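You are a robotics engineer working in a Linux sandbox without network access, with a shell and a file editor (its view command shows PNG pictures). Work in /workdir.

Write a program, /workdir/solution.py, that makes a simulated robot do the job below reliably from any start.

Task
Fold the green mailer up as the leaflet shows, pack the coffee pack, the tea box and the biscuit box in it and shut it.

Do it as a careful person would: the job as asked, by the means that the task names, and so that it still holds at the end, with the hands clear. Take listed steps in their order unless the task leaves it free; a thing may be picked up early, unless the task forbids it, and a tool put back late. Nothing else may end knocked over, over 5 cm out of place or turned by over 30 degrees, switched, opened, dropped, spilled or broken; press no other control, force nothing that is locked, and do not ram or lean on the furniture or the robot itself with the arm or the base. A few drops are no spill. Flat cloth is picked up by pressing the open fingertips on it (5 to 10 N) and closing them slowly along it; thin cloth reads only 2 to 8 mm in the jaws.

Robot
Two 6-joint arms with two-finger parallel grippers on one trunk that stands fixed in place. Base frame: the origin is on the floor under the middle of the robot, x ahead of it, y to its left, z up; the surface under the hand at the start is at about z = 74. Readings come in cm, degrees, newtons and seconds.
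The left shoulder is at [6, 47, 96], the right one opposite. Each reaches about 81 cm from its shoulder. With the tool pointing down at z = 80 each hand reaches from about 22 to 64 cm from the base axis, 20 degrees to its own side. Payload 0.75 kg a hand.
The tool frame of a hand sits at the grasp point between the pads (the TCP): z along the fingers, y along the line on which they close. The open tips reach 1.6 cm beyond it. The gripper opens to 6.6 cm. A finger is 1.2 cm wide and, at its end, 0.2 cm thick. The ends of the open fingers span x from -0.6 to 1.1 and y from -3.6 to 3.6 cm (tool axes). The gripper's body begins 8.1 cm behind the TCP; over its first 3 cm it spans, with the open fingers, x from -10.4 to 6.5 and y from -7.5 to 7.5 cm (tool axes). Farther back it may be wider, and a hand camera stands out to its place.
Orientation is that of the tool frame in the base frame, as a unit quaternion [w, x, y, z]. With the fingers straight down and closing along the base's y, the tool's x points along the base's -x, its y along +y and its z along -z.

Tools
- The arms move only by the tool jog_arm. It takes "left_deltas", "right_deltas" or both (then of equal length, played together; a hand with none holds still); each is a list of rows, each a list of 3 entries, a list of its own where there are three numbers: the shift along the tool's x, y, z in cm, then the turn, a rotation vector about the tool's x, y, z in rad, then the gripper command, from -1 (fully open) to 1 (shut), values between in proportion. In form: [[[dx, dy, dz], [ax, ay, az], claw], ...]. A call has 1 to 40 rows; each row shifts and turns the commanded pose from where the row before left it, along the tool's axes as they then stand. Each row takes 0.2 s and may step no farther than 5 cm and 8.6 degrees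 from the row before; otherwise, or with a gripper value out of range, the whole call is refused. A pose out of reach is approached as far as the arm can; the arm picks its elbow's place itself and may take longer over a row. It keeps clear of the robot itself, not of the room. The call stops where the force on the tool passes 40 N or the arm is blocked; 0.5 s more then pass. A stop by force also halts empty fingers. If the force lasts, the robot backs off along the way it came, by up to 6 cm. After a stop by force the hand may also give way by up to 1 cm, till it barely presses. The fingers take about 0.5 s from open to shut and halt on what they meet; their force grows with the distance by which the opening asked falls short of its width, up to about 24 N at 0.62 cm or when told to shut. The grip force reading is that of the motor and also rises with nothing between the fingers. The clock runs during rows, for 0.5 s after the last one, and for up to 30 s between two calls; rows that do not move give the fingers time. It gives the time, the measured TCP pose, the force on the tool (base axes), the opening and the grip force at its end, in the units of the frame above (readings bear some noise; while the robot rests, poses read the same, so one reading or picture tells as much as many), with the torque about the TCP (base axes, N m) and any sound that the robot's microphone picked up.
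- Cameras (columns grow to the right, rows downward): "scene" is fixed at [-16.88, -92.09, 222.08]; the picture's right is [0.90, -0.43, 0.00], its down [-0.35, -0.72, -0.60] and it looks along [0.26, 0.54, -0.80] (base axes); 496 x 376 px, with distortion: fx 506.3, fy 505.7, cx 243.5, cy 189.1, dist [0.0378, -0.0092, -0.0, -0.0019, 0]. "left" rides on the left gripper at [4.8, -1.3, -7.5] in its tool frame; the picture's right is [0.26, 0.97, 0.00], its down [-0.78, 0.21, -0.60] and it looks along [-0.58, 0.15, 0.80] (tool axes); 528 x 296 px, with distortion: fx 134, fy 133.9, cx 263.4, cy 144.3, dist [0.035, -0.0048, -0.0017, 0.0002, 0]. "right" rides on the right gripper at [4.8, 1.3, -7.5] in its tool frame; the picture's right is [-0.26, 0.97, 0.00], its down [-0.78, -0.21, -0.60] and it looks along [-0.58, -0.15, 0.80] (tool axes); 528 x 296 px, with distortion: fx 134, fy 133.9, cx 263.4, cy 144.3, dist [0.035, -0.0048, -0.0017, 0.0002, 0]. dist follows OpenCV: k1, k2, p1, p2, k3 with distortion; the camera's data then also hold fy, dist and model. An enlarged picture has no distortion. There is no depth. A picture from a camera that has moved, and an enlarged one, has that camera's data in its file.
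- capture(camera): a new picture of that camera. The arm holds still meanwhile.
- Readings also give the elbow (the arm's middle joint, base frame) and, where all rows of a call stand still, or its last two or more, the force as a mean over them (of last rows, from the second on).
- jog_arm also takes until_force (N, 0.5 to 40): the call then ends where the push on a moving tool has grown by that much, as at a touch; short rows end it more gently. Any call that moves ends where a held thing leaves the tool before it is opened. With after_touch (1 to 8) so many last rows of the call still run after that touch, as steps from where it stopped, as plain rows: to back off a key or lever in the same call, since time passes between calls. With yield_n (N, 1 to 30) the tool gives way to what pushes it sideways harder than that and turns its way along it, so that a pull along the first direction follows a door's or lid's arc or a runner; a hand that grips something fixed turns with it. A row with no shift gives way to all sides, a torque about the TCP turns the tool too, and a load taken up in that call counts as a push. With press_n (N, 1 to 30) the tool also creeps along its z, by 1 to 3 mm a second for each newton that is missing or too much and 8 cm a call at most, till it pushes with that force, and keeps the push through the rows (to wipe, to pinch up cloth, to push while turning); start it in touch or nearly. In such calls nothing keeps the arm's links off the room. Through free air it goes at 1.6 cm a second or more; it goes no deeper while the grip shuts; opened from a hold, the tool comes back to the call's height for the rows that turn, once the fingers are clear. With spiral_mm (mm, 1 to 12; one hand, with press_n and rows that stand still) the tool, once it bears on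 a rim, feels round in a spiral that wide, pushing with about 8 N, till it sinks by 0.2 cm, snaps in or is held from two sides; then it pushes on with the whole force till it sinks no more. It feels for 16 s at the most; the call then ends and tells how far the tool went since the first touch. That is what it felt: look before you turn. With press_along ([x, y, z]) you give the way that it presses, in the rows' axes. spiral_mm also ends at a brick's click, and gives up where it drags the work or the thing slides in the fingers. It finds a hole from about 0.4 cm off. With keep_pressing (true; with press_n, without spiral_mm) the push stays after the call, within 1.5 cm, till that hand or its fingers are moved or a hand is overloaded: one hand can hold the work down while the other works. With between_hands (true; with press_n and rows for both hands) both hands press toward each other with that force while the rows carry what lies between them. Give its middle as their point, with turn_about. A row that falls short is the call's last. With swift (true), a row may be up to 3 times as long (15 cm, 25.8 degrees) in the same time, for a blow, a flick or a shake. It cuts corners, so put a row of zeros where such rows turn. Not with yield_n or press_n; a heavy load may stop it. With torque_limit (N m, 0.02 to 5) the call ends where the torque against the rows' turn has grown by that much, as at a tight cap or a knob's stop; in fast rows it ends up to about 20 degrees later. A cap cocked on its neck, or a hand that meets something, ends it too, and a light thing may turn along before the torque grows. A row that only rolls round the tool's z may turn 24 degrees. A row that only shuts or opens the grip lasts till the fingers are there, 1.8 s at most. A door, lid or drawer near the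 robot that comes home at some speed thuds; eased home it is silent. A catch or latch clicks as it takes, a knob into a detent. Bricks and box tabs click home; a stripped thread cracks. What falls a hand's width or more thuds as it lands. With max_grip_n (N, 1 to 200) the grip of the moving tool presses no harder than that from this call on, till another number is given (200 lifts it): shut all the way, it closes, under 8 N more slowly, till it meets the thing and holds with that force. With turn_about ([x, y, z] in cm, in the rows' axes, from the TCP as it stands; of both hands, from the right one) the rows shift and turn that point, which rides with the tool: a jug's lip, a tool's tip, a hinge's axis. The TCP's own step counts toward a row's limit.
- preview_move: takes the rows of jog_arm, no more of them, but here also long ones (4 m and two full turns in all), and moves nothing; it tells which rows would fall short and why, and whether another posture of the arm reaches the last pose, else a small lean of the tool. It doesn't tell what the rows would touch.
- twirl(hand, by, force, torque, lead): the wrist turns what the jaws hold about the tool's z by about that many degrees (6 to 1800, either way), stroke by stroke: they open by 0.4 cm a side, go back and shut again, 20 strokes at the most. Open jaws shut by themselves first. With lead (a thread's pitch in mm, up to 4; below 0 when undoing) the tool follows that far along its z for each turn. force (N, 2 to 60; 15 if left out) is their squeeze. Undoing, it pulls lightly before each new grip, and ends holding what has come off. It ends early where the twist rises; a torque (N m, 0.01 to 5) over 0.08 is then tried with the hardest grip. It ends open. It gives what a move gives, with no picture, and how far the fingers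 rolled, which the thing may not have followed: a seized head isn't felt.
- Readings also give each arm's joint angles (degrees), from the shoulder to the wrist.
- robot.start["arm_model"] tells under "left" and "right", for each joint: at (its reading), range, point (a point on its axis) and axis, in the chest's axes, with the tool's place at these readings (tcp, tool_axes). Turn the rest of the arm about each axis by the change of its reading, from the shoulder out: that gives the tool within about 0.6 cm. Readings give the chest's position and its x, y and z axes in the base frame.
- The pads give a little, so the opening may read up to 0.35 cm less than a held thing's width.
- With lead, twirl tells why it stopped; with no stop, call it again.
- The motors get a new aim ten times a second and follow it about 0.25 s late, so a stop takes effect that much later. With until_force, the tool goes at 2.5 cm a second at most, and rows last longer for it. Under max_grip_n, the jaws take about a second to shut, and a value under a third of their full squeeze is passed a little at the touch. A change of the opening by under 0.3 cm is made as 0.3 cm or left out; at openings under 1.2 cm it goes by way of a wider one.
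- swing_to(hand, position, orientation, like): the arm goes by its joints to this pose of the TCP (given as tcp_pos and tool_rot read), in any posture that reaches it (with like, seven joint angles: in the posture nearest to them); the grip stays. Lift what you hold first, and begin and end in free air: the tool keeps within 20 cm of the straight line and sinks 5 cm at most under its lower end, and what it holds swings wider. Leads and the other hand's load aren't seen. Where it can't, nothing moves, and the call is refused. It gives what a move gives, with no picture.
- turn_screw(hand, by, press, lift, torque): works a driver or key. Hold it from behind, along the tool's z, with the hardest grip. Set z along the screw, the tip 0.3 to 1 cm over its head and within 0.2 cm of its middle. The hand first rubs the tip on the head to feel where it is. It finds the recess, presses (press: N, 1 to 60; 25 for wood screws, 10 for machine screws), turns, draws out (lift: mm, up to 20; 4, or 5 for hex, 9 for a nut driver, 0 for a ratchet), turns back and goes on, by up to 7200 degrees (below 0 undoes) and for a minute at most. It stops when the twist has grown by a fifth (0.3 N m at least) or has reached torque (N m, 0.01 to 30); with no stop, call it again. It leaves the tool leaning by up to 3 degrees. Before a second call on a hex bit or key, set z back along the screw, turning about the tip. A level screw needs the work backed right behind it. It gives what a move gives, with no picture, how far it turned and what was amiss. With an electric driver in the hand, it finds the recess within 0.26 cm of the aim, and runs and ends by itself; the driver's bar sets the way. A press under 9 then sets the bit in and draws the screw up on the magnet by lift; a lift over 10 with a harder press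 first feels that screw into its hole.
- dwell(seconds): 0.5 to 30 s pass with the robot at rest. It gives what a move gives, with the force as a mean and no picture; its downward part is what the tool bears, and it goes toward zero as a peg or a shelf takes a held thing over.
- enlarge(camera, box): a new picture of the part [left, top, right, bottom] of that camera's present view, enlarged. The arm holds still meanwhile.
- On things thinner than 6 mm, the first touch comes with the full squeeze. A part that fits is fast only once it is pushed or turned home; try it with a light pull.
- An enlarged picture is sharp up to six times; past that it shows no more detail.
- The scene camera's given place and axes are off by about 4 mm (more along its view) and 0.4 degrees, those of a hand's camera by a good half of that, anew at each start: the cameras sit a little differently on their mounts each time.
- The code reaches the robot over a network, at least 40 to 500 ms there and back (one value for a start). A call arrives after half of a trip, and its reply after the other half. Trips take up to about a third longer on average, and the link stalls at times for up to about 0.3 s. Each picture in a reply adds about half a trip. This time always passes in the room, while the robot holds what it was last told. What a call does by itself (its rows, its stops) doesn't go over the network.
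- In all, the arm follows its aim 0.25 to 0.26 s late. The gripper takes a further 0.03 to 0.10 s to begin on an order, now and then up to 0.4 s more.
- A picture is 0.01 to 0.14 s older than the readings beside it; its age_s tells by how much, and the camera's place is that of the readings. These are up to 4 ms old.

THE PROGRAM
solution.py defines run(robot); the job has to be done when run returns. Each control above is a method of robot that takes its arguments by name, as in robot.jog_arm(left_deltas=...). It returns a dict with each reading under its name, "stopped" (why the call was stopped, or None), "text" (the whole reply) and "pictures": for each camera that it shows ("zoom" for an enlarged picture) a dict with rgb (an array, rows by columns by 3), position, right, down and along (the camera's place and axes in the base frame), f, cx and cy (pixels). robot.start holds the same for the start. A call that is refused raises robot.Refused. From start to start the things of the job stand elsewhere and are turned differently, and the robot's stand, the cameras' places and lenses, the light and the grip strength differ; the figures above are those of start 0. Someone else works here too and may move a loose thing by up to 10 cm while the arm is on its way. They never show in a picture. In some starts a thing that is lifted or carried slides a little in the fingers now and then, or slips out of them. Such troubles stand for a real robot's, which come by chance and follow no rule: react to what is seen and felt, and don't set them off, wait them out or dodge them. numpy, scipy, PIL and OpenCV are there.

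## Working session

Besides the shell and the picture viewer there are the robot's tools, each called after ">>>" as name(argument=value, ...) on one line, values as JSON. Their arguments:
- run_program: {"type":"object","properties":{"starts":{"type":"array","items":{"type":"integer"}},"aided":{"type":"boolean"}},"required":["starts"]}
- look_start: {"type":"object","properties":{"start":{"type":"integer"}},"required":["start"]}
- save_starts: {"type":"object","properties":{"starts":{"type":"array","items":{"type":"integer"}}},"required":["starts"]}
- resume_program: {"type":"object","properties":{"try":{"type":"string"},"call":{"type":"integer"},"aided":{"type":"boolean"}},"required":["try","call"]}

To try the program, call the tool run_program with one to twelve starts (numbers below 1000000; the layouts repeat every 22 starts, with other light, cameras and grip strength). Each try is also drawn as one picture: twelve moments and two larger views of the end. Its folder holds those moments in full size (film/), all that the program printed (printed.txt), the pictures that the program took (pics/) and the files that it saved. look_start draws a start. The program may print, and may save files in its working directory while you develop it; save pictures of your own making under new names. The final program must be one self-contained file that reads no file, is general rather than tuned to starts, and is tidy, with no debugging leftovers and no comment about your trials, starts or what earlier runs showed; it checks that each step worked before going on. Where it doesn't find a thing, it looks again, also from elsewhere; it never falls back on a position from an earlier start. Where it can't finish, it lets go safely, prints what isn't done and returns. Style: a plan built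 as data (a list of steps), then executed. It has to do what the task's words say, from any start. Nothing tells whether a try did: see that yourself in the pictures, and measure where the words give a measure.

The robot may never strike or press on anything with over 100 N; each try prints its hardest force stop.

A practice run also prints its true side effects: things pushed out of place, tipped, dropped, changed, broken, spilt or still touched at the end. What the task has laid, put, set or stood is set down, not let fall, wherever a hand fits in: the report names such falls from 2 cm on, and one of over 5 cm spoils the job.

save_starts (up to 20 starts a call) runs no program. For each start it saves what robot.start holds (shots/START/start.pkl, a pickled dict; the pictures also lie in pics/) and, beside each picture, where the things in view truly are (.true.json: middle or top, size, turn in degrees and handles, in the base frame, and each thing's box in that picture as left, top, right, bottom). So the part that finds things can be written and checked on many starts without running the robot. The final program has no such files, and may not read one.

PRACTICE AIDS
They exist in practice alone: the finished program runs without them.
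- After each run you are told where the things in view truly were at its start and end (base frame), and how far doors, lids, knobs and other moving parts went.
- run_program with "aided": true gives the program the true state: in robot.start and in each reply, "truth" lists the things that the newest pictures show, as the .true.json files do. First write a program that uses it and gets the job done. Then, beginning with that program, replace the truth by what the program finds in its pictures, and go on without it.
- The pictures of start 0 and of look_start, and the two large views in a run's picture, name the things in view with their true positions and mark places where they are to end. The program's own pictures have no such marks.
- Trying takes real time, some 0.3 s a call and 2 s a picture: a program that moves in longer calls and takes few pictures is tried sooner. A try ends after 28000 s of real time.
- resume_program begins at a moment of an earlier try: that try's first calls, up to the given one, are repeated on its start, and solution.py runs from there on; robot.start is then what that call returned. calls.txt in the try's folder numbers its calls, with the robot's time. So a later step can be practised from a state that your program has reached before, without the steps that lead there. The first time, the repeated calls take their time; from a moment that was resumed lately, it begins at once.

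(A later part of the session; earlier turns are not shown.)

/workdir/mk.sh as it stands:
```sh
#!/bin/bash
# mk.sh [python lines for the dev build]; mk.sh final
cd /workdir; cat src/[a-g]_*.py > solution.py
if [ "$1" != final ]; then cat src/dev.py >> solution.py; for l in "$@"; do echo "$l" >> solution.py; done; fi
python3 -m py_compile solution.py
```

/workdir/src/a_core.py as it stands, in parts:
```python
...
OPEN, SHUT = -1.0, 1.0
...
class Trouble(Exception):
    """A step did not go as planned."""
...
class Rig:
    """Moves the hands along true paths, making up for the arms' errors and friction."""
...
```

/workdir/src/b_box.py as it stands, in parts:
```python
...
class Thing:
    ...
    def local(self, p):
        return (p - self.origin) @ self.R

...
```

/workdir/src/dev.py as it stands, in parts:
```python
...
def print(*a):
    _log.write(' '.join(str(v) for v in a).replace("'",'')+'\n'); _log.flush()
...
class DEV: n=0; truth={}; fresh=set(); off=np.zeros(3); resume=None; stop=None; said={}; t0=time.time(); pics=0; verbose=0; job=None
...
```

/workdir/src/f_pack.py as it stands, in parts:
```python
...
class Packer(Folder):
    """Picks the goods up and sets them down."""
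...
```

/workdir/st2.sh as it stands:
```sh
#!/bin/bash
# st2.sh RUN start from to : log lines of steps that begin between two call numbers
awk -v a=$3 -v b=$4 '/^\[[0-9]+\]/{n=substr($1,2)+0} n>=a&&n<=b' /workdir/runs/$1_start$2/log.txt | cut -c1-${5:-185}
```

```bash
cd /workdir && cat src/d_skill.py src/dev.py
```

```text
# ---------------------------------------------------------------- looking and getting about

# Joint angles from which a hand's camera sees the middle of the table in many different ways.
SURVEY = [(44, 19, 100, 29, 30, -18), (31, 10, 120, 60, 35, 15), (46, 33, 73, 37, 45, -74),
          (23, 26, 95, 55, 51, -115), (55, 40, 48, 3, 80, -78), (45, 9, 114, 0, 50, 20),
          (58, 32, 73, 4, 67, 10), (44, 24, 91, 10, 36, 86), (62, 20, 104, -35, 32, 115)]
# From where a hand looks at the mailer, first and when in doubt: v and w of its fingertips, and its lean.
VANTAGES = [[(19, 21, 18), (29, 15, 52)], [(27, 29, 30)]]
LOOKOUTS = [(25, 42, 108), (44, 36, 104), (33, 20, 108)]


def lookout(hand, number=0):
    """A pose high over the hand's own side of the table; the first is where it waits."""
    return Pose(vec(*LOOKOUTS[number]) * (1, SIDE[hand], 1), DOWN, SHUT)


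class Cell:
    """The robot, with what it has seen of the things on the table."""

    def __init__(self, robot):
        self.rig = Rig(robot)
        self.box = self.seen = None  # the mailer as it should be by now, and as it was last seen
        self.locked = set()  # folds that can no longer move
        self.goods = {}
        self.packed = set()  # goods that a hand has lowered into the box
        self.holder = None  # the hand that has hold of the front wall
        self.load = {}  # for a hand that carries one of the goods, that good's name and corners in the tool frame
        self.scene, self.scene_errors = View(robot.start['pictures']['scene']), np.zeros(6)

    def note(self, folds):
        self.box = self.box.but(folds)

    def clearance(self, hand, q, grip):
        """How much room an arm would have at these joint angles."""
        rig, other = self.rig, OTHER[hand]
        points, carried = arm_points(rig.arms[hand], q, grip), None
        if hand in self.load:
            (p, R), (carried, corners) = rig.arms[hand].true_pose(q), self.load[hand]
            points = np.vstack([points, p + corners @ R.T])
        things = [self.box] * bool(self.box) + [g for g in self.goods.values() if g.name != carried and not g.base]
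        return min(room_distance(points).min(), *(thing.distance(points).min() for thing in things),
                   cdist(points, arm_points(rig.arms[other], rig.joints(other), rig.grip[other])).min() - 2)

    def route(self, hand, end, grip):
        """The plainest way by joint angles that keeps clear of everything, or else the one with most room."""
        arm, start = self.rig.arms[hand], self.rig.goal[hand]

        def raised(q, by):
            p, R = arm.true_pose(q)
            higher = arm.joints_for(p + by * Z, R, q)
            return q if higher is None else higher

        def room(route):
            legs = [np.linspace(a, b, int(np.abs(b - a).max() / 4) + 2)[1:] for a, b in zip([start] + route, route)]
            return min(self.clearance(hand, q, grip) for q in np.vstack(legs))

        enough = min(3.3, self.clearance(hand, start, grip), self.clearance(hand, end, grip)) - 0.3
        tried = []
        for via in ([], [self.rig.solve(hand, lookout(hand))]):
            for first, last in ((0, 0), (3, 3), (7, 0), (0, 7), (7, 7), (15, 15)):
                route = [raised(start, first)] * (first > 0) + via + [raised(end, last)] * (last > 0) + [end]
                tried.append((room(route), route))
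                if tried[-1][0] >= enough:
                    return route
        return max(tried, key=lambda found: found[0])[1]

    def travel(self, hand, pose, bend=0):
        """Takes a hand through free air to a pose."""
        rig = self.rig
        end = rig.solve(hand, pose, bend=bend)
        if np.abs(end - rig.goal[hand]).max() > 0.1 or pose.grip != rig.grip[hand]:
            rig.steer({hand: self.route(hand, end, pose.grip)}, {hand: pose.grip}, carrying=hand in self.load)
        if hand in rig.astray or np.abs(rig.joints(hand) - end).max() > 6:
            rig.swing(hand, end)

    def park(self, *hands):
        for hand in hands:
            self.travel(hand, lookout(hand))

    def picture(self, hand):
        picture = self.rig.call('capture', camera=hand)['pictures'][hand]
        return View(picture, self.rig.arms[hand], self.rig.joints(hand))

    def overview(self):
        return View(self.rig.call('capture', camera='scene')['pictures']['scene']).correct(self.scene_errors)

    def close_up(self):
        """The scene camera's enlarged picture of the mailer."""
        pixels, size = self.scene.project(np.vstack(self.box.faces())), self.scene.rgb.shape[1::-1]
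        corners = np.clip([pixels.min(0) - 22, pixels.max(0) + 22], 0, size)
        reply = self.rig.call('enlarge', camera='scene', box=np.int32(corners).ravel().tolist())
        return View(reply['pictures']['zoom']).correct(self.scene_errors)

    def survey(self):
        """Finds the blank and the goods, and learns the errors of the arms and cameras from the blank."""
        rig, views, self.box = self.rig, [], None
        for hand in HANDS:
            rig.arms[hand].errors = np.zeros(17)
            rig.swing(hand, rig.solve(hand, lookout(hand)))
        rig.move({hand: lookout(hand) for hand in HANDS}, rest=3)
        for hand in HANDS:
            for q in [*SURVEY, rig.goal[hand]]:
                rig.steer({hand: [vec(*q)]}, {hand: SHUT})
                rig.learn(hand)
                views.append(self.picture(hand))
        scene = self.overview()
        blank = search([scene] + views[::5], Mailer((0, 0, 0)),
                       np.arange(16, 52, 2), np.arange(-20, 25, 2), np.arange(-180, 180, 5))
        blank = calibrate(rig.arms, views, blank)
        if np.sort([likeness([view], blank) for view in views])[3] < 0.85:
            raise Trouble('the pictures of the blank do not agree')
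        self.box = blank
        self.scene_errors = calibrate_scene(self.close_up(), blank)
        for name in SIZES:
            self.find(name, [scene.correct(self.scene_errors)] + views)
        self.seen = blank

    def vantage(self, hand, v, w, leaning):
        u = 9 if self.box.folds['back wall'] < 45 else 0
        pose = self.box.pose((u, v * SIDE[hand], w), mirrored(hand, lean(90, leaning, -90)))
        return lookout(hand, 2) if self.rig.arms[hand].joints_for(pose.p, pose.R) is None else pose

    def look(self, perhaps=None):
        """Finds where the mailer lies and how it is folded, with more pictures if it is not as expected.

        Its folds may lie anywhere between the expected ones and those given, or else those last seen."""
        hands, views = [hand for hand in HANDS if hand != self.holder], []
        other = self.seen.but(perhaps or {})
        for stands, enough in zip(VANTAGES, (0.92, 0.8)):
            for hand, stand in product(hands, stands):
                self.travel(hand, self.vantage(hand, *stand))
                views.append(self.picture(hand))
            views.append(self.close_up())
            box = fit_mailer(views, self.box, other, self.locked)
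            if likeness(views, box) < 0.92:
                near = [at + np.arange(-8, 9) * step for at, step in zip(self.box.place, (1.6, 1.6, 5))]
                moved = search(views, self.box, *near)
                moved = fit_mailer(views, moved, other.at(moved.place), self.locked)
                box = max(box, moved, key=lambda guess: likeness(views, guess))
            if likeness(views, box) > enough:
                self.goods.update({g.name: g.taken_along(self.seen, box) for g in self.goods.values() if g.base})
                self.box = self.seen = box
                return
        raise Trouble('the mailer is not to be seen clearly')

    def approach(self, hand, pose, bend=0):
        """Travels to a pose at the mailer and checks that it still lies there."""
        self.travel(hand, pose, bend)
        if 0 < likeness([self.picture(hand)], self.box) < 0.7:
            raise Trouble('the mailer has moved')

    def in_box(self, place):
        return bool(self.locked) and (np.abs(self.box.local(vec(*place[:2], TABLE)))[:2] < (6, 9.5)).all()

    def recognise(self, name, views, near=None):
        """Searches pictures for one of the goods; None if it is not in them.

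        Close by, it may be seen to lie on its side or, if it has fallen into the box, on top of another."""
        def best_in(xs, ys):
            return search(views, Good(name, (0, 0, 0)), xs, ys, np.arange(0, 180, 20)).place

        length, width, height = SIZES[name]
        postures, good = [((length, width, height), 0)], None
        if near is None:
            places, least = best_in(np.arange(18, 66, 2), np.arange(-58, 59, 2)) + np.outer((0, 60, 120), Z), 0.6
        else:
            places, least = [near, best_in(*(near[:2, None] + np.arange(-12, 13)))], 0.65
            postures.append(((length, height, width), 0))
            if self.packed and name not in self.packed and self.in_box(places[1]):
                postures.append(((length, width, height), 3))
        for (size, raised), place in product(postures, places):
            guess = fit_good(views, Good(name, place, (CARD + raised) * self.in_box(place), size))
            if likeness(views, guess) > least:
                good, least = guess, likeness(views, guess) + 0.04
        return good

    def find(self, name, views=()):
        """Searches the whole table for one of the goods, from one lookout after another."""
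        good = views and self.recognise(name, views)
        for number in range(len(LOOKOUTS)):
            if not good:
                for hand in HANDS:
                    self.travel(hand, lookout(hand, number))
                good = self.recognise(name, [*map(self.picture, HANDS), self.overview()])
        if not good:
            raise Trouble(f'the {name} is nowhere to be seen')
        self.goods[name] = good

    def inspect(self, hand, name, over):
        """Looks at one of the goods from a pose over it, or on the table from beside that, where it does not glare.

        Tells whether it was seen there; if not, it is searched for."""
        rig, good, views = self.rig, self.goods[name], []
        stands = [shifted(over, over.R @ by) for by in ([0 * X] if good.base else [9 * Y, -9 * Y, 9 * X])]
        for stand in stands:
            if len(views) < 2 and rig.arms[hand].has_play(stand):
                if good.base or self.clearance(hand, rig.solve(hand, stand), stand.grip) > 2:
                    self.travel(hand, stand)
                    views.append(self.picture(hand))
        seen = views and self.recognise(name, views, good.place)
        if seen:
            self.goods[name] = seen
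        else:
            self.find(name)
        return bool(seen)


# ---------------------------------------------------------------- holding and moving the mailer

class Handler(Cell):
    """Holds the mailer down, or by its front wall, and shifts it over the table."""

    def lies_at(self, place, within):
        return (np.abs(self.box.place - place) < within).all()

    def press_down(self, hand, spot, axes, force, grip=SHUT, check=False):
        def at(w, down=0):
            return self.box.pose((*spot, w), axes, grip, push=(0, 0, -down))

        (self.approach if check else self.travel)(hand, at(8))
        self.rig.move({hand: [at(1.5), at(0.35), at(0.35, force)]}, step=2, rest=1)

    def lift_off(self, hand, by=10):
        pose = self.rig.target(hand)
        self.rig.move({hand: [pose, shifted(pose, by * Z)]})

    def slide(self, places, way_in, axes, down=0):
        """Sets a fingertip of each hand against the mailer and pushes it through places.

        way_in lists the left fingertip's points in the box frame; axes gives a hand's tool axes in that frame."""
        def at(box, hand, point, force=0):
            return box.pose(vec(*point) * (1, SIDE[hand], 1), axes(box, hand), push=(0, 0, -force))

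        rig, boxes = self.rig, [self.box]
        for hand in HANDS:
            self.approach(hand, at(self.box, hand, way_in[0]))
        for place in places:
            boxes += boxes[-1].on_the_way(place, 4)
        rig.move({h: [at(self.box, h, point) for point in way_in[1:]] for h in HANDS}, step=1.5, rest=1)
        rig.move({h: [at(box, h, way_in[-1], down) for box in boxes] for h in HANDS}, step=1, turn_step=3, rest=1)
        self.box = boxes[-1]
        rig.move({h: [at(self.box, h, point) for point in way_in[::-1]] for h in HANDS}, step=2)

    def lay_blank(self, place):
        """Steers the flat blank by the notches between its back ears and its wings.

        It trails the fingertips, so a small correction is overdone."""
        def axes(box, hand):
            x, y, _ = self.rig.arms[hand].shoulder - box.point(13, 12 * SIDE[hand], 0)
            return box.R.T @ lean(np.degrees(np.arctan2(y, x)), np.interp(np.hypot(x, y), [46, 72], [0, 45]))

        if self.lies_at(place, (4, 4, 8)):
            place = place + (place - self.box.place) / 2
        nearer = np.r_[min(self.box.place[0], place[0]), self.box.place[1:]]
        self.slide([nearer, place], [(13.4, 13.9, 8), (13.4, 13.9, 0.8), (13.3, 13.5, 0.05), (12.95, 11.8, 0.05)],
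                   axes, down=2)

    def push_blank(self, place):
        """Pushes the blank outward by the corners between its front ears and its side walls."""
        way_in = [(-7.8, 17.3, 8), (-7.8, 17.3, 1.2), (-7.6, 16.5, 0.6), (-7.4, 16.4, 0.1), (-6.9, 16.4, 0.05)]
        self.slide([place], way_in, lambda box, hand: turn(Y, 17) @ mirrored(hand, lean(90, 25, -90)), down=2)

    def draw_near(self, place):
        """Draws the box toward the robot by its back wall."""
        start = np.r_[self.box.point(-1.5, 0, 0)[:2], self.box.place[2]]
        self.slide([start, place], [(10, 17, 11), (9.8, 13.5, 2.8), (9.8, 8.5, 2.8), (9.1, 8.5, 2.8)],
                   lambda box, hand: mirrored(hand, lean(103, 53, 18)))

    def clamp_pose(self, hand, gap=0, angle=90, down=0, box=None):
        height = 4.3 if any(good.base for good in self.goods.values()) else 3.6
        point = vec(-6.15 - height * cos(angle), 4 * SIDE[hand], CARD / 2 + height * sin(angle))
        axes = turn(Y, max(angle, 80) - 90) @ mirrored(hand, lean(90, 30, 180))
        return (box or self.box).pose(point, axes, grip_for(gap), push=(0, 0, -down))

    def clamp(self, hand, place=None):
        """Has a hand hold the front wall upright, and carries the mailer by it to a place.

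        If the mailer is turned too far for that hand's wrist, the other hand first sets it straight."""
        rig, fresh = self.rig, self.holder != hand
        if fresh:
            if SIDE[hand] * self.box.place[2] > 17:
                self.clamp(OTHER[hand], (42, -2, 0))
            self.unclamp()
            self.park(OTHER[hand])
            angle = np.clip(0.75 * self.box.folds['front wall'] + 22.5, 62, 90)
            astride = self.clamp_pose(hand, 3.5 if self.locked else 5, angle)
            self.approach(hand, backed(astride, 9))
            rig.move({hand: astride}, step=1.5, rest=1)
            self.holder = hand
            closing = [(3, angle), (2, (angle + 90) / 2), (1, 90), (0, 90)]
            rig.move({hand: [self.clamp_pose(hand, *way) for way in closing]}, step=0.5, rest=4, max_grip_n=200)
            self.note({'front wall': 90})
        if place is not None and not self.lies_at(place, (1.5, 1.5, 4)):
            self.park(OTHER[hand])
            boxes, fresh = self.box.on_the_way(place, 4), True
            rig.move({hand: [self.clamp_pose(hand, box=box) for box in boxes]}, step=1.5, turn_step=3, rest=1)
            self.box = boxes[-1]
        if fresh:
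            rig.move({hand: self.clamp_pose(hand, down=6)})
            self.look()
            if np.linalg.norm(self.clamp_pose(hand).p - rig.pose(hand).p) > 2:
                self.unclamp()
                raise Trouble('the front wall is not in the jaws')

    def tip_back(self, angle):
        """Tips the clamped tray about the foot of its back wall, which lifts its flat sides off the table."""
        pose, foot, R = self.clamp_pose(self.holder), self.box.point(6.15, 0, 0), turn(self.box.R @ Y, angle)
        tipped = Pose(foot + R @ (pose.p - foot), R @ pose.R, pose.grip)
        self.rig.move({self.holder: tipped}, step=1, turn_step=4, rest=1)
        if not angle:
            self.rig.move({self.holder: self.clamp_pose(self.holder, down=6)})

    def unclamp(self):
        hand, self.holder = self.holder, None
        if hand:
            self.note({'front wall': 90 if self.locked else 79})
            astride = self.clamp_pose(hand, 3.5, 90 if self.locked else 84)
            self.rig.move({hand: self.rig.target(hand)})
            self.rig.move({hand: self.rig.target(hand)._replace(grip=astride.grip)}, rest=3)
            self.rig.move({hand: [astride, backed(astride, 9)]}, step=2)
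            self.park(hand)

    def carry_to(self, place):
        self.clamp(self.holder or 'left', place)
        self.unclamp()


import pickle, os, traceback, time
np.set_printoptions(precision=2,suppress=True,linewidth=200)
_log=open('log.txt','w')
def print(*a):
    _log.write(' '.join(str(v) for v in a).replace("'",'')+'\n'); _log.flush()
ABBR={'green mailer '+k:k for k in PANELS}
for _s in HANDS: ABBR[f'green mailer {_s} lid wing']=_s+' wing'
ABBR['green mailer tuck flap']='flap'
def short(n): return ''.join(w[0] for w in n.split()).upper() if ' ' in n else n.upper()
class DEV: n=0; truth={}; fresh=set(); off=np.zeros(3); resume=None; stop=None; said={}; t0=time.time(); pics=0; verbose=0; job=None
def note_truth(r):
    for t in r.get('truth') or []: DEV.truth[t['name']]=t; DEV.fresh.add(t['name'])
_call=Rig.call
def call(s,name,**a):
    DEV.n+=1; r=_call(s,name,**a); note_truth(r); DEV.pics+=name in('capture','enlarge')
    extra=[l for l in r['text'].split('\n') if not l.startswith(('time:','left_','right_','chest','stop')) and 'joints allow' not in l]
    if r.get('stopped'): print('   STOP',DEV.n,r['stopped'][:80])
    if extra and name in('jog_arm','swing_to','dwell'): print('   TEXT',DEV.n,str(extra)[:200])
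    if name=='jog_arm' and not r.get('stopped') and DEV.job and DEV.job.box:
        for h in HANDS:
            if h+'_deltas' in a:
                d=s.pose(h).p-s.target(h).p
                if np.linalg.norm(d)>(0 if DEV.verbose else 1.0) and not getattr(DEV,'spy',0): print(f'   off #{DEV.n}',h[0],'tip',DEV.job.box.local(s.tip(h)),'d',d@DEV.job.box.R,'F',(vec(*r[h+'_ft_force'])@DEV.job.box.R).round(),'gap',s.gap(h))
    if getattr(DEV,'spy',0) and name in('jog_arm','dwell','swing_to'):
        n=DEV.n; call(s,'capture',camera='scene'); [call(s,'capture',camera=h) for h in getattr(DEV,'eyes',())]; [call(s,'enlarge',camera=h,box=b) for h,b in getattr(DEV,'zoom',()) if h+'_deltas' in a]; T={ABBR[k]:t['now'] for k,t in DEV.truth.items() if 'now' in t and k in ABBR}; S=DEV.__dict__.get('spied',{}); DEV.spied=S
        o=' '.join(f'{short(k)}={v:.0f}' for k,v in T.items() if abs(v-S.get(k,0))>=getattr(DEV,'fine',2)); S.update({k:v for k,v in T.items() if abs(v-S.get(k,0))>=getattr(DEV,'fine',2)})
        hs=[h for h in HANDS if h+'_deltas' in a]; B=DEV.job.box; t=DEV.truth['green mailer']
        print(f'    #{n}',name[:3],*[f"{h[0]} {B.local(s.tip(h)).round(1)} d{((s.pose(h).p-s.target(h).p)@B.R).round(1)} F{(vec(*r[h+'_ft_force'])@B.R).round()} g{s.gap(h)}" for h in hs],'|',o,'M',(true_place()+DEV.off-B.place).round(1),t['tilt'] or '',*[true_place(g).round(1) for g in getattr(DEV,'things',())])
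    return r
Rig.call=call
_move=Rig.move
def move(s,paths,*a,**k):
    paths={h:[w] if isinstance(w,Pose) else list(w) for h,w in paths.items()}
    if not(getattr(DEV,'spy',0) and getattr(DEV,'split',0)): return _move(s,paths,*a,**k)
    for i in range(max(map(len,paths.values()))): _move(s,{h:w[min(i,len(w)-1)] for h,w in paths.items()},*a,**k)
Rig.move=move
_vinit=View.__init__
def vinit(s,*a): _vinit(s,*a); s.n=DEV.n; s.pic={k:a[0].get(k) for k in ('rgb','f','cx','cy','position','right','down','along','fy','dist') if k in a[0]}
View.__init__=vinit
class Pk(pickle.Pickler):
    def persistent_id(s,o):
        if isinstance(o,type) and globals().get(o.__name__) is o: return o.__name__
        if o is getattr(DEV,'robot',DEV): return '#robot'
class Unpk(pickle.Unpickler):
    def persistent_load(s,k): return getattr(DEV,'robot',None) if k=='#robot' else globals()[k]
def dump(o,f):
    with open(f,'wb') as fh: Pk(fh).dump(o)
def load(f): return Unpk(open(f,'rb')).load()
def true_folds():
    T={ABBR[n]:t['now'] for n,t in DEV.truth.items() if 'now' in t and n in ABBR}
    for h in HANDS: T[h+' inner wall']=(T.get(h+' inner wall',0)+T.pop(h+' wall top',0))/2
    return T
def true_place(name='green mailer'):
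    t=DEV.truth[name]; return vec(*t['centre'][:2],t['yaw']+90)
def meta(views): return [(v.n,v.arm and v.arm.name,v.camera,v.pic,v.q) for v in views]
_fit=fit_mailer
_look=Cell.look
def look(s,*a):
    DEV.spy=0; DEV.fresh=set(); DEV.looking=(s.holder,s.box,s.seen); _look(s,*a)
Cell.look=look
def fit_mailer(views,expected,before,fixed):
    T=true_folds(); fresh={ABBR.get(n) for n in DEV.fresh}; o=''
    if getattr(DEV,'cheat',0): m=Mailer(true_place()+DEV.off,{n:T[n] if n in fresh and n not in fixed else expected.folds[n] for n in FOLDS})
    else: m=_fit(views,expected,before,fixed)
    L=[round(likeness([v],m),2) for v in views]
    for n in FOLDS:
        a,b=m.folds[n],T.get(n,0) if DEV.truth else m.folds[n]
        if abs(b-DEV.said.get(n,0))>4 or abs(a-b)>5 and n in fresh:
            o+=f" {short(n)}={a:.0f}"+((f"/{b:.0f}"*int(abs(a-b)>2) if n in fresh else f"/({b:.0f})")+'!'*int(abs(a-b)>10 and n in fresh) if DEV.truth else ''); DEV.said[n]=b
    e=f" err {(m.place-true_place()-DEV.off+180)%360-180}"*(not getattr(DEV,'cheat',0))+(f" TILT {DEV.truth['green mailer']['tilt']}" if DEV.truth['green mailer']['tilt'] else '') if DEV.truth else ''
    print(f'   look #{DEV.n}',m.place.round(1),e,[float(l) for l in L],o)
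    dump(dict(step=DEV.step,holder=DEV.job.holder,goods=[(g.name,g.place,g.base) for g in DEV.job.goods.values()],views=meta(views),expected=(expected.place,expected.folds),before=(before.place,before.folds),seen=(DEV.job.seen.place,DEV.job.seen.folds),fixed=set(fixed),fit=(m.place,m.folds),truth=(true_place()+DEV.off,T,fresh) if DEV.truth else None),f'look_{DEV.n:03}.pkl')
    return m
_cal=calibrate
def calibrate(arms,views,blank):
    m=_cal(arms,views,blank)
    if DEV.truth: DEV.off=(m.place-true_place()+180)%360-180
    print('   cal',blank.place,m.place,'off',DEV.off,np.sort([likeness([v],m) for v in views])[[0,1,3,10]],[arms[h].errors[:6] for h in HANDS]); return m
_like=likeness
_rec=Cell.recognise
def recognise(s,name,views,near=None):
    g=_rec(s,name,views,near); e=''
    if g and name in DEV.truth:
        e=g.place-true_place(name)-DEV.off; e[2]=(e[2]+90)%180-90; e=f"err {e}"+(f" TILT {DEV.truth[name]['tilt']}" if DEV.truth[name]['tilt'] else '')
    print(f'   good #{DEV.n}',name[:3],len(views),g and (g.place.round(1) if not g.base else f'in {s.box.local(g.origin)[:2]} {(g.place[2]-s.box.place[2]+90)%180-90:.0f}'),g and round(likeness(views,g),2),e,'SIDE'*int(bool(g and g.size[1]<4)))
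    dump(dict(name=name,views=meta(views),near=near,box=(s.box.place,s.box.folds),locked=set(s.locked),truth=true_place(name)+DEV.off if name in DEV.truth else None),f'good_{DEV.n:03}_{name[:3]}.pkl')
    return g
Cell.recognise=recognise
_route=Cell.route
def route(s,hand,end,grip):
    r=_route(s,hand,end,grip); st=s.rig.goal[hand]
    c=[s.clearance(hand,q,grip) for a,b in zip([st]+r,r) for q in np.linspace(a,b,int(np.abs(b-a).max()/4)+2)]
    if min(c)<min(1.5,c[0]-.4,c[-1]-.4) or DEV.verbose>1: print(f'   route #{DEV.n}',hand,len(r),f'{c[0]:.1f} {min(c):.1f} {c[-1]:.1f}',end.round())
    return r
Cell.route=route
_perform=perform
class Halt(Exception): pass
def perform(job,step):
    DEV.step=step.name
    DEV.spy=any(step.name.startswith(n) for n in getattr(DEV,'watch',()))
    if DEV.stop and step.name.startswith(DEV.stop): raise Halt
    now,job.rig.now=job.rig.now,None
    dump((job,step.name,{k:getattr(DEV,k) for k in('n','truth','off','said')}),f'state_{DEV.n:03}.pkl'); job.rig.now=now
    print(f"[{DEV.n}] {step.name}  t={now['time']:.0f}"); _perform(job,step)
def run(robot):
    DEV.robot=robot; plan=make_plan()
    try:
        if DEV.resume:
            def when(f):
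                n=int(f[-7:-4]); return float([l for l in open(os.path.dirname(f)+'/calls.txt') if l.split()[0]==str(n)][0].split()[1])
            f,opts=min(DEV.resume,key=lambda r:abs(when(r[0])-robot.start['time'])); exec(opts,globals()); plan=make_plan(); print('from',f[-28:])
            job,name,d=load(f); job.rig.now=robot.start; job.__dict__.setdefault('packed',{n for n,g in job.goods.items() if g.base})
            for k,v in d.items(): setattr(DEV,k,v)
            plan=plan[[s.name for s in plan].index(getattr(DEV,'first',name)):]
            plan=[s._replace(needs=s.needs if s.needs in [t.name for t in plan] else None) for s in plan]
        else: job=Job(robot)
        DEV.job=job; note_truth(robot.start)
        undone=execute(job,plan)
        DEV.spy=0
        if not DEV.resume: attempt('clearing the hands',job.unclamp,lambda:job.park(*HANDS))
        print('UNDONE',undone[0].name) if undone else print('ALL DONE')
        job.close_up()
    except Halt: pass
    except Exception: print(traceback.format_exc()[-1200:])
    print(f'calls {DEV.n} pics {DEV.pics} real {time.time()-DEV.t0:.0f} cpu {time.process_time():.0f}')
```

```bash
cd /workdir && sed -n 130,399p src/a_core.py
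```

```text
        self.errors = np.zeros(17)
        self.lag = Lag()

    def links(self, q):
        """Elbow, wrist, tool place and tool axes for joint angles."""
        rise, dip = 90 - q[1] - self.CRANK, q[1] + q[2] - 90
        out = vec(cos(q[0]), sin(q[0]), 0)
        elbow = self.UPPER * (out * cos(rise) + Z * sin(rise))
        wrist = elbow + self.FORE * (out * cos(dip) - Z * sin(dip))
        R = turn(Z, q[0]) @ turn(Y, dip) @ turn(X, q[3]) @ turn(Y, q[4]) @ turn(X, q[5]) @ self.TOOL
        m, s = self.mirror, self.shoulder
        return s + m @ elbow, s + m @ wrist, s + m @ (wrist + self.HAND * R[:, 2]), m @ R @ m

    def read_pose(self, q):
        return self.links(q)[2:]

    def true_pose(self, q, errors=None):
        e = self.errors if errors is None else errors
        p, R = self.read_pose(q + e[:6])
        tilt = turn_by([e[6], e[7], 0])
        return self.shoulder + tilt @ (p - self.shoulder) + e[8:11], tilt @ R

    def joints_for(self, p, R, near=None, bend=0):
        """The readings at which the tool truly has this pose; None if there are none."""
        e, m = self.errors, self.mirror
        tilt = turn_by([e[6], e[7], 0]).T
        R = m @ tilt @ R @ m
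        d = m @ tilt @ (p - e[8:11] - self.shoulder) - self.HAND * R[:, 2]
        reach, far = np.hypot(d[0], d[1]), np.linalg.norm(d)
        if far > self.UPPER + self.FORE - 0.1:
            return None
        swing = np.degrees(np.arctan2(d[1], d[0]))
        rise = np.degrees(np.arctan2(d[2], reach)
                          + np.arccos((self.UPPER ** 2 + far ** 2 - self.FORE ** 2) / (2 * self.UPPER * far)))
        dip = np.degrees(np.arctan2(self.UPPER * sin(rise) - d[2], reach - self.UPPER * cos(rise)))
        M = (turn(Z, swing) @ turn(Y, dip)).T @ R @ self.TOOL.T
        a, b, c = np.degrees([np.arctan2(M[1, 0], -M[2, 0]), np.arccos(np.clip(M[0, 0], -1, 1)),
                              np.arctan2(M[0, 1], M[0, 2])])
        wrists = [vec(a, b, c), vec(a % 360 - 180, -b, c % 360 - 180)]
        if bend:
            wrist = wrists[bend < 0]
        elif near is None:
            wrist = min(wrists, key=lambda w: abs(w[0]))
        else:
            wrists = [w + 360 * np.round((near[3:] - w) / 360) for w in wrists]
            wrist = min(wrists, key=lambda w: np.abs(w - near[3:]).sum())
        shoulder = 90 - rise - self.CRANK
        q = np.r_[swing, shoulder, dip + 90 - shoulder, wrist] - e[:6]
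        return q if (q > self.LOW).all() and (q < self.HIGH).all() else None

    def has_play(self, pose):
        """Whether a pose is reached with every joint well inside its range, and clear of the robot's body."""
        q = self.joints_for(pose.p, pose.R)
        return (q is not None and np.minimum(q - self.LOW, self.HIGH - q).min() > 8
                and body_distance(arm_points(self, q, pose.grip)).min() > 1)

    def strain(self, q, push):
        """How far the joints' aim must lie beyond q for the fingertips to exert a force."""
        if not push.any():
            return np.zeros(6)
        work = [push @ (p + R @ fingertip()) for p, R in map(self.read_pose, [q, *(q + 0.01 * np.eye(6))])]
        return self.GIVE * (np.array(work[1:]) - work[0]) / np.radians(0.01) / 100

    def load(self, q):
        """Rough share of its full weight that each joint bears."""
        dip = q[1] + q[2] - 90
        hand = self.mirror @ self.links(q)[3][:, 2]
        out, across = vec(cos(q[0]), sin(q[0]), 0), vec(-sin(q[0]), cos(q[0]), 0)
        elbow = 0.75 * cos(dip) + 0.25 * hand @ out
        return vec(0, 0.55 * sin(q[1] + self.CRANK) + 0.5 * elbow, elbow,
                   hand @ across * cos(dip), hand @ out * cos(q[3]), 0)


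class Lag:
    """How far each joint comes to rest off its aim, by its load and the way it last went."""

    GUESS = np.array([[0, 0, -.15, 0], [.1, .5, -.5, -.5], [0, 0, -.45, 0],
                      [0, 0, -.2, 0], [0, 0, -.2, 0], [0, 0, -.3, 0]])
    TRUST = vec(0.3, 0.15, 0.5, 0.5)

    def __init__(self):
        self.weight = np.tile(np.diag(self.TRUST), (6, 1, 1))
        self.moment = self.GUESS * self.TRUST
        self.gain = self.GUESS.copy()

    @staticmethod
    def terms(load, way):
        return np.column_stack([np.ones(6), load, way, way * load])

    def expect(self, load, way):
        return (self.terms(load, way) * self.gain).sum(1)

    def learn(self, load, way, found):
        t = self.terms(load, way)
        self.weight += t[:, :, None] * t[:, None, :]
        self.moment += t * found[:, None]
        self.gain = np.linalg.solve(self.weight, self.moment[:, :, None])[:, :, 0]


class Rig:
    """Moves the hands along true paths, making up for the arms' errors and friction."""

    ROWS = 40

    def __init__(self, robot):
        self.robot = robot
        self.arms = {h: Arm(h) for h in HANDS}
        self.now = robot.start
        self.aim, self.goal, self.push, self.way, self.turned_at, self.bias = {}, {}, {}, {}, {}, {}
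        self.grip = {h: OPEN for h in HANDS}
        self.astray = set()
        self.clicks = 0
        for h in HANDS:
            self.adopt(h)

    def call(self, name, **args):
        try:
            reply = getattr(self.robot, name)(**args)
        except self.robot.Refused as refusal:
            raise Trouble(f'{name} was refused: {refusal}') from None
        if 'left_joint angles' in reply:
            self.now = reply
        self.clicks += sum(line.count('click') for line in reply['text'].splitlines() if line.startswith('heard'))
        return reply

    def wait(self, seconds):
        self.call('dwell', seconds=seconds)

    def joints(self, hand):
        return np.delete(np.array(self.now[hand + '_joint angles'], float), 2)

    def pose(self, hand):
        """Where the tool truly is."""
        return Pose(*self.arms[hand].true_pose(self.joints(hand)), self.grip[hand])

    def tip(self, hand, pose=None):
        pose = pose or self.pose(hand)
        return pose.p + pose.R @ fingertip()

    def target(self, hand):
        """Where the tool was last sent."""
        return Pose(*self.arms[hand].true_pose(self.goal[hand]), self.grip[hand])

    def gap(self, hand):
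        return self.now[hand + '_grip_width']

    def adopt(self, hand):
        """Takes the pose that is read, less its sag, as the pose that is commanded."""
        arm, q = self.arms[hand], self.joints(hand)
        self.aim[hand], self.goal[hand] = arm.read_pose(q - 0.8 * arm.lag.expect(arm.load(q), np.zeros(6))), q
        self.push[hand], self.way[hand], self.turned_at[hand], self.bias[hand] = np.zeros(3), np.zeros(6), q, 0
        self.astray.add(hand)

    def swing(self, hand, q):
        """Sends an arm through free air by an absolute command, so that its aim is known exactly."""
        p, R = self.arms[hand].read_pose(q)
        reply = self.call('swing_to', hand=hand, position=p.tolist(), like=np.insert(q, 2, 0).tolist(),
                          orientation=np.roll(Rotation.from_matrix(R).as_quat(), 1).tolist())
        self.adopt(hand)
        if reply['stopped']:
            raise Trouble(f"the {hand} arm was stopped: {reply['stopped']}")
        self.aim[hand], self.goal[hand] = (p, R), q
        self.astray.discard(hand)

    def solve(self, hand, pose, near=None, bend=0):
        q = self.arms[hand].joints_for(pose.p, pose.R, near, bend)
        if q is None:
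            raise Trouble(f'the {hand} hand cannot reach {np.round(pose.p)}')
        return q

    def line(self, hand, q0, end, count):
        """Joint angles at so many even steps of the straight way to a pose."""
        p0, R0 = self.arms[hand].true_pose(q0)
        spin, qs = np.degrees(rotvec(R0.T @ end.R)), [q0]
        for t in np.linspace(0, 1, count + 1)[1:]:
            qs.append(self.solve(hand, Pose(p0 + (end.p - p0) * t, R0 @ turn_by(spin * t), end.grip), qs[-1]))
        return qs

    def rows_for(self, hand, qs, step, turn_step):
        """How many rows a way needs that is given by evenly spaced joint angles."""
        poses = [self.arms[hand].read_pose(q) for q in qs]
        return (len(qs) - 1) * max(max(np.linalg.norm(p1 - p) / step,
                                       np.degrees(np.linalg.norm(rotvec(R.T @ R1))) / turn_step,
                                       np.abs(q1 - q).max() / 12)
                                   for (p, R), (p1, R1), q, q1 in zip(poses, poses[1:], qs, qs[1:]))

    def move(self, paths, step=3.0, turn_step=6.0, rest=0, **options):
        """Takes each hand through its poses in straight lines, the hands keeping pace."""
        paths = {h: [w] if isinstance(w, Pose) else list(w) for h, w in paths.items()}
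        tracks = {h: [(self.goal[h], self.grip[h], self.push[h])] for h in paths}
        for i in range(max(map(len, paths.values()))):
            ends = {h: w[min(i, len(w) - 1)] for h, w in paths.items()}
            count = max(max(self.rows_for(h, self.line(h, tracks[h][-1][0], end, 6), step, turn_step),
                            np.linalg.norm(end.push - tracks[h][-1][2]) / 4, 1) for h, end in ends.items())
            count = int(np.ceil(count - 1e-3))
            for h, end in ends.items():
                q0, _, push0 = tracks[h][-1]
                pushes = np.linspace(push0, end.push, count + 1)
                tracks[h] += [(q, end.grip, push) for q, push in zip(self.line(h, q0, end, count), pushes)][1:]
        self.play({h: t[1:] + t[-1:] * rest for h, t in tracks.items()}, **options)

    def steer(self, routes, grips, **options):
        """Takes each arm evenly through its sets of joint angles."""
        tracks = {h: [self.goal[h]] for h in routes}
        self.bias.update(dict.fromkeys(routes, 0))
        for i in range(max(map(len, routes.values()))):
            ends = {h: r[min(i, len(r) - 1)] for h, r in routes.items()}
            count = max(self.rows_for(h, np.linspace(tracks[h][-1], q, 13), 3.5, 7.0) for h, q in ends.items())
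            for h, q in ends.items():
                tracks[h] += list(np.linspace(tracks[h][-1], q, int(count) + 2)[1:])
        self.play({h: [(q, grips[h], np.zeros(3)) for q in t[1:] + t[-1:]] for h, t in tracks.items()}, **options)

    def row(self, hand, goal, grip, push):
        """The row that takes a hand's joints on to their goal."""
        arm = self.arms[hand]
        q = goal + self.bias[hand] + arm.strain(goal, push)
        went = q - self.turned_at[hand]
        moved = np.abs(went) > 0.1
        self.way[hand] = np.where(moved, np.sign(went), self.way[hand])
        self.turned_at[hand] = q - np.clip(went, -0.1, 0.1)
        p0, R0 = self.aim[hand]
        p, R = arm.read_pose(q - arm.lag.expect(arm.load(q), self.way[hand]))
        shift, spin = R0.T @ (p - p0), rotvec(R0.T @ R)
        shift *= min(1, 4.95 / (np.linalg.norm(shift) + 1e-9))
        spin *= min(1, np.radians(8.5) / (np.linalg.norm(spin) + 1e-9))
        self.aim[hand] = p0 + R0 @ shift, R0 @ turn_by(np.degrees(spin))
        self.goal[hand], self.grip[hand], self.push[hand] = goal, grip, push
        return [shift.tolist(), spin.tolist(), float(grip)]

    def play(self, tracks, carrying=False, **options):
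        """Sends the tracks as rows.

        Card that slips off a fingertip does not end them, and a push that comes out too hard is eased."""
        length, first, stops, ease = len(next(iter(tracks.values()))), 0, 0, 1.0
        while first < length:
            rows = {h + '_deltas': [self.row(h, q, grip, ease * push) for q, grip, push in t[first:first + self.ROWS]]
                    for h, t in tracks.items()}
            reply = self.call('jog_arm', **rows, **options)
            if 'out of reach' in reply['text']:
                self.astray.update(tracks)
                for h in tracks:
                    if not self.push[h].any():
                        self.adopt(h)
            stopped = reply['stopped']
            if not stopped:
                first += self.ROWS
                continue
            row, stops = re.search(r'row (\d+)', stopped), stops + 1
            first = min(first + (int(row[1]) - 1 if row else 0), length - 1)
            for h in HANDS:
                self.grip[h] = tracks.setdefault(h, [(self.goal[h], self.grip[h], self.push[h])] * length)[first][1]
                self.adopt(h)
            hardest = max(np.linalg.norm(t[first][2]) for h, t in tracks.items() if OTHER[h] + ' hand)' not in stopped)
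            if 'force on the tool' in stopped and ease * hardest > 15:
                ease *= 0.7
            elif 'left the tool' not in stopped or carrying or stops > 8:
                raise Trouble(f'an arm was stopped: {stopped}')

    def trim(self, hand, **options):
        """Brings a hand in free air closer to its goal, by a bias that lasts until it is steered elsewhere."""
        for _ in range(3):
            if np.linalg.norm(self.tip(hand) - self.tip(hand, self.target(hand))) > 0.13:
                self.bias[hand] = np.clip(self.bias[hand] + 0.8 * (self.goal[hand] - self.joints(hand)), -1.5, 1.5)
                self.move({hand: self.target(hand)}, rest=1, **options)

    def learn(self, hand):
        """Notes how far a hand at rest in free air is off its aim."""
        arm, goal = self.arms[hand], self.goal[hand]
        load, way = arm.load(goal), self.way[hand]
        arm.lag.learn(load, way, self.joints(hand) - goal + arm.lag.expect(load, way))
```

```bash
cd /workdir && cat >> src/dev.py <<'EOF'
_pack=Packer.pack
def pack(s,name,*a):
    DEV.dropping=name if getattr(DEV,'drops',0) and name not in DEV.__dict__.get('dropped',()) else None
    try: return _pack(s,name,*a)
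    finally: DEV.dropping=None
Packer.pack=pack
_move2=Rig.move
def move2(s,paths,*a,**k):
    h,w=next(iter(paths.items()))
    if getattr(DEV,'dropping',None) and k.get('carrying') and isinstance(w,list) and len(w)==5:
        name=DEV.dropping; DEV.dropped=[*DEV.__dict__.get('dropped',()),name]; DEV.dropping=None
        rng=np.random.default_rng(int(abs(sum(DEV.robot.start['left_joint angles']))*10)+len(name)+DEV.drops)
        if rng.random()<getattr(DEV,'dropshare',1):
            t=rng.uniform(0.05,1); p=w[0]._replace(p=w[0].p+t*(w[1].p-w[0].p))
            _move2(s,{h:[w[0],p]},carrying=True); print('   DROP',name,DEV.job.box.local(p.p))
            _move2(s,{h:p._replace(grip=OPEN)},rest=3,max_grip_n=200); _move2(s,{h:p},rest=4)
            raise Trouble('dropped on purpose')
    return _move2(s,paths,*a,**k)
Rig.move=move2
EOF
./mk.sh "DEV.stop='crease the flap'" "DEV.drops=1" && ./st2.sh 097 119 315 335 220; cat src/b_box.py | sed -n 95,179p
```

```text
[322] push the blank outward  t=531
   STOP 328 stopped in row 5 (right hand): the force on the tool passed its limit at 40 N (t
push the blank outward: an arm was stopped: stopped in row 5 (right hand): the force on the tool passed its limit at 40 N (the readings are from after the stop); the commanded pose is now the measured one
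   look #343 [33.3 -1.  -2.2]  err [-0.01  0.01 -0.62] [0.99, 0.98, 0.99, 0.99, 0.98] 
    def axes(self, panel):
        """How a panel has turned, in the box frame."""
        return self.R.T @ self.frames[panel][0]

    def faces(self):
        return [t + PANELS[name].outline @ R[:, :2].T + R[:, 2] * CARD / 2 for name, (R, t) in self.frames.items()]

    def distance(self, points):
        """How far each point is from the nearest panel."""
        nearest = np.inf
        for name, (R, t) in self.frames.items():
            p, hull = (points - t) @ R, HULLS[name]
            beside = np.maximum((p[:, :2] @ hull[:, :2].T + hull[:, 2]).max(1), 0)
            nearest = np.minimum(nearest, np.hypot(beside, p[:, 2] - CARD / 2))
        return nearest


SIZES = {'tea box': (8.5, 5.0, 3.0), 'biscuit box': (9.0, 4.8, 2.6), 'coffee pack': (8.8, 5.2, 3.2)}


class Good(Thing):
    """One of the goods, with its length along u; base is the height of its bottom over the table."""

    def __init__(self, name, place, base=0.0, size=None):
        super().__init__(place, TABLE + base)
        self.name, self.base, self.size = name, base, vec(*(SIZES[name] if size is None else size))

    def at(self, place, base=None):
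        return Good(self.name, place, self.base if base is None else base, self.size)

    def grasp(self, axes, depth, grip=OPEN):
        """The pose with the fingertips so far below its top, or as far as the lower one has room."""
        return self.pose((0, 0, max(self.size[2] - depth, 0.1 + 3.4 * abs(axes[2, 1]))), axes, grip)

    def taken_along(self, before, after):
        """The good after the box in which it lies has been moved."""
        x, y, _ = after.point(*before.local(self.origin))
        return self.at((x, y, self.place[2] + after.place[2] - before.place[2]))

    def corners(self):
        return self.origin + (np.array(list(product((-0.5, 0.5), (-0.5, 0.5), (0, 1)))) * self.size) @ self.R.T

    def faces(self):
        return [self.corners()]

    def distance(self, points):
        beyond = np.abs(self.local(points) - Z * self.size / 2) - self.size / 2
        return np.linalg.norm(np.maximum(beyond, 0), axis=1)


# ---------------------------------------------------------------- room to move

def hand_points(grip):
    """Points on the hull of a hand, in its tool frame."""
    half = jaw_gap(grip) / 2
    finger = [(0.2, 0.1, 1.6), *product((-1.3, 1.2), (0, 1.3), [-1]), *product((-2.3, 1.6), (0, 2.6), [-3.5]),
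              *product((-2.9, 2.6), (0, 2.6), [-6])]
    return np.array([(x, s * (half + y), z) for x, y, z in finger for s in (1, -1)]
                    + list(product((-1.8, 1.8), np.linspace(-7.5, 7.5, 7), (-8.1, -10.3)))
                    + list(product((4, 6.5), (-2.5, 0, 2.5), (-7.3, -9.7)))
                    + list(product((-11.4, -8.5, -5.5), (-2.2, 2.2), (-8.4, -12)))
                    + list(product((-2.6, 2.6), (-2.6, 2.6), (-13, -16, -19, -22))))


def arm_points(arm, q, grip):
    """Points on the hull of a hand and its forearm, in the base frame."""
    p, R = arm.true_pose(q)
    elbow, wrist = arm.links(q + arm.errors[:6])[:2]
    forearm = np.linspace(wrist, elbow, 8)[:, None] + 3.2 * np.vstack([np.eye(3), -np.eye(3)])
    return np.vstack([p + hand_points(grip) @ R.T, forearm.reshape(-1, 3)])


def body_distance(points):
    """How far each point is from the robot's base plate and from the feet of its arms."""
    x, y, z = points.T
    plate = np.hypot(np.maximum(x - 17.2, 0), np.maximum(z - 84.2, 0)) + np.minimum(np.maximum(x - 17.2, z - 84.2), 0)
    foot = np.linalg.norm([x - 6, np.abs(y) - 47, np.maximum(z - 99, 0)], axis=0) - np.interp(z, (89, 95), (10.8, 7.6))
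    return np.minimum(plate, foot)


def room_distance(points):
    """How far each point is from the robot's body, the table, the leaflet and the side wall."""
    x, y, z = points.T
    leaflet = 0.83 * (62 + 0.68 * (z - TABLE) - x)
    return np.minimum.reduce([body_distance(points), z - TABLE, leaflet, 60 - y])
```

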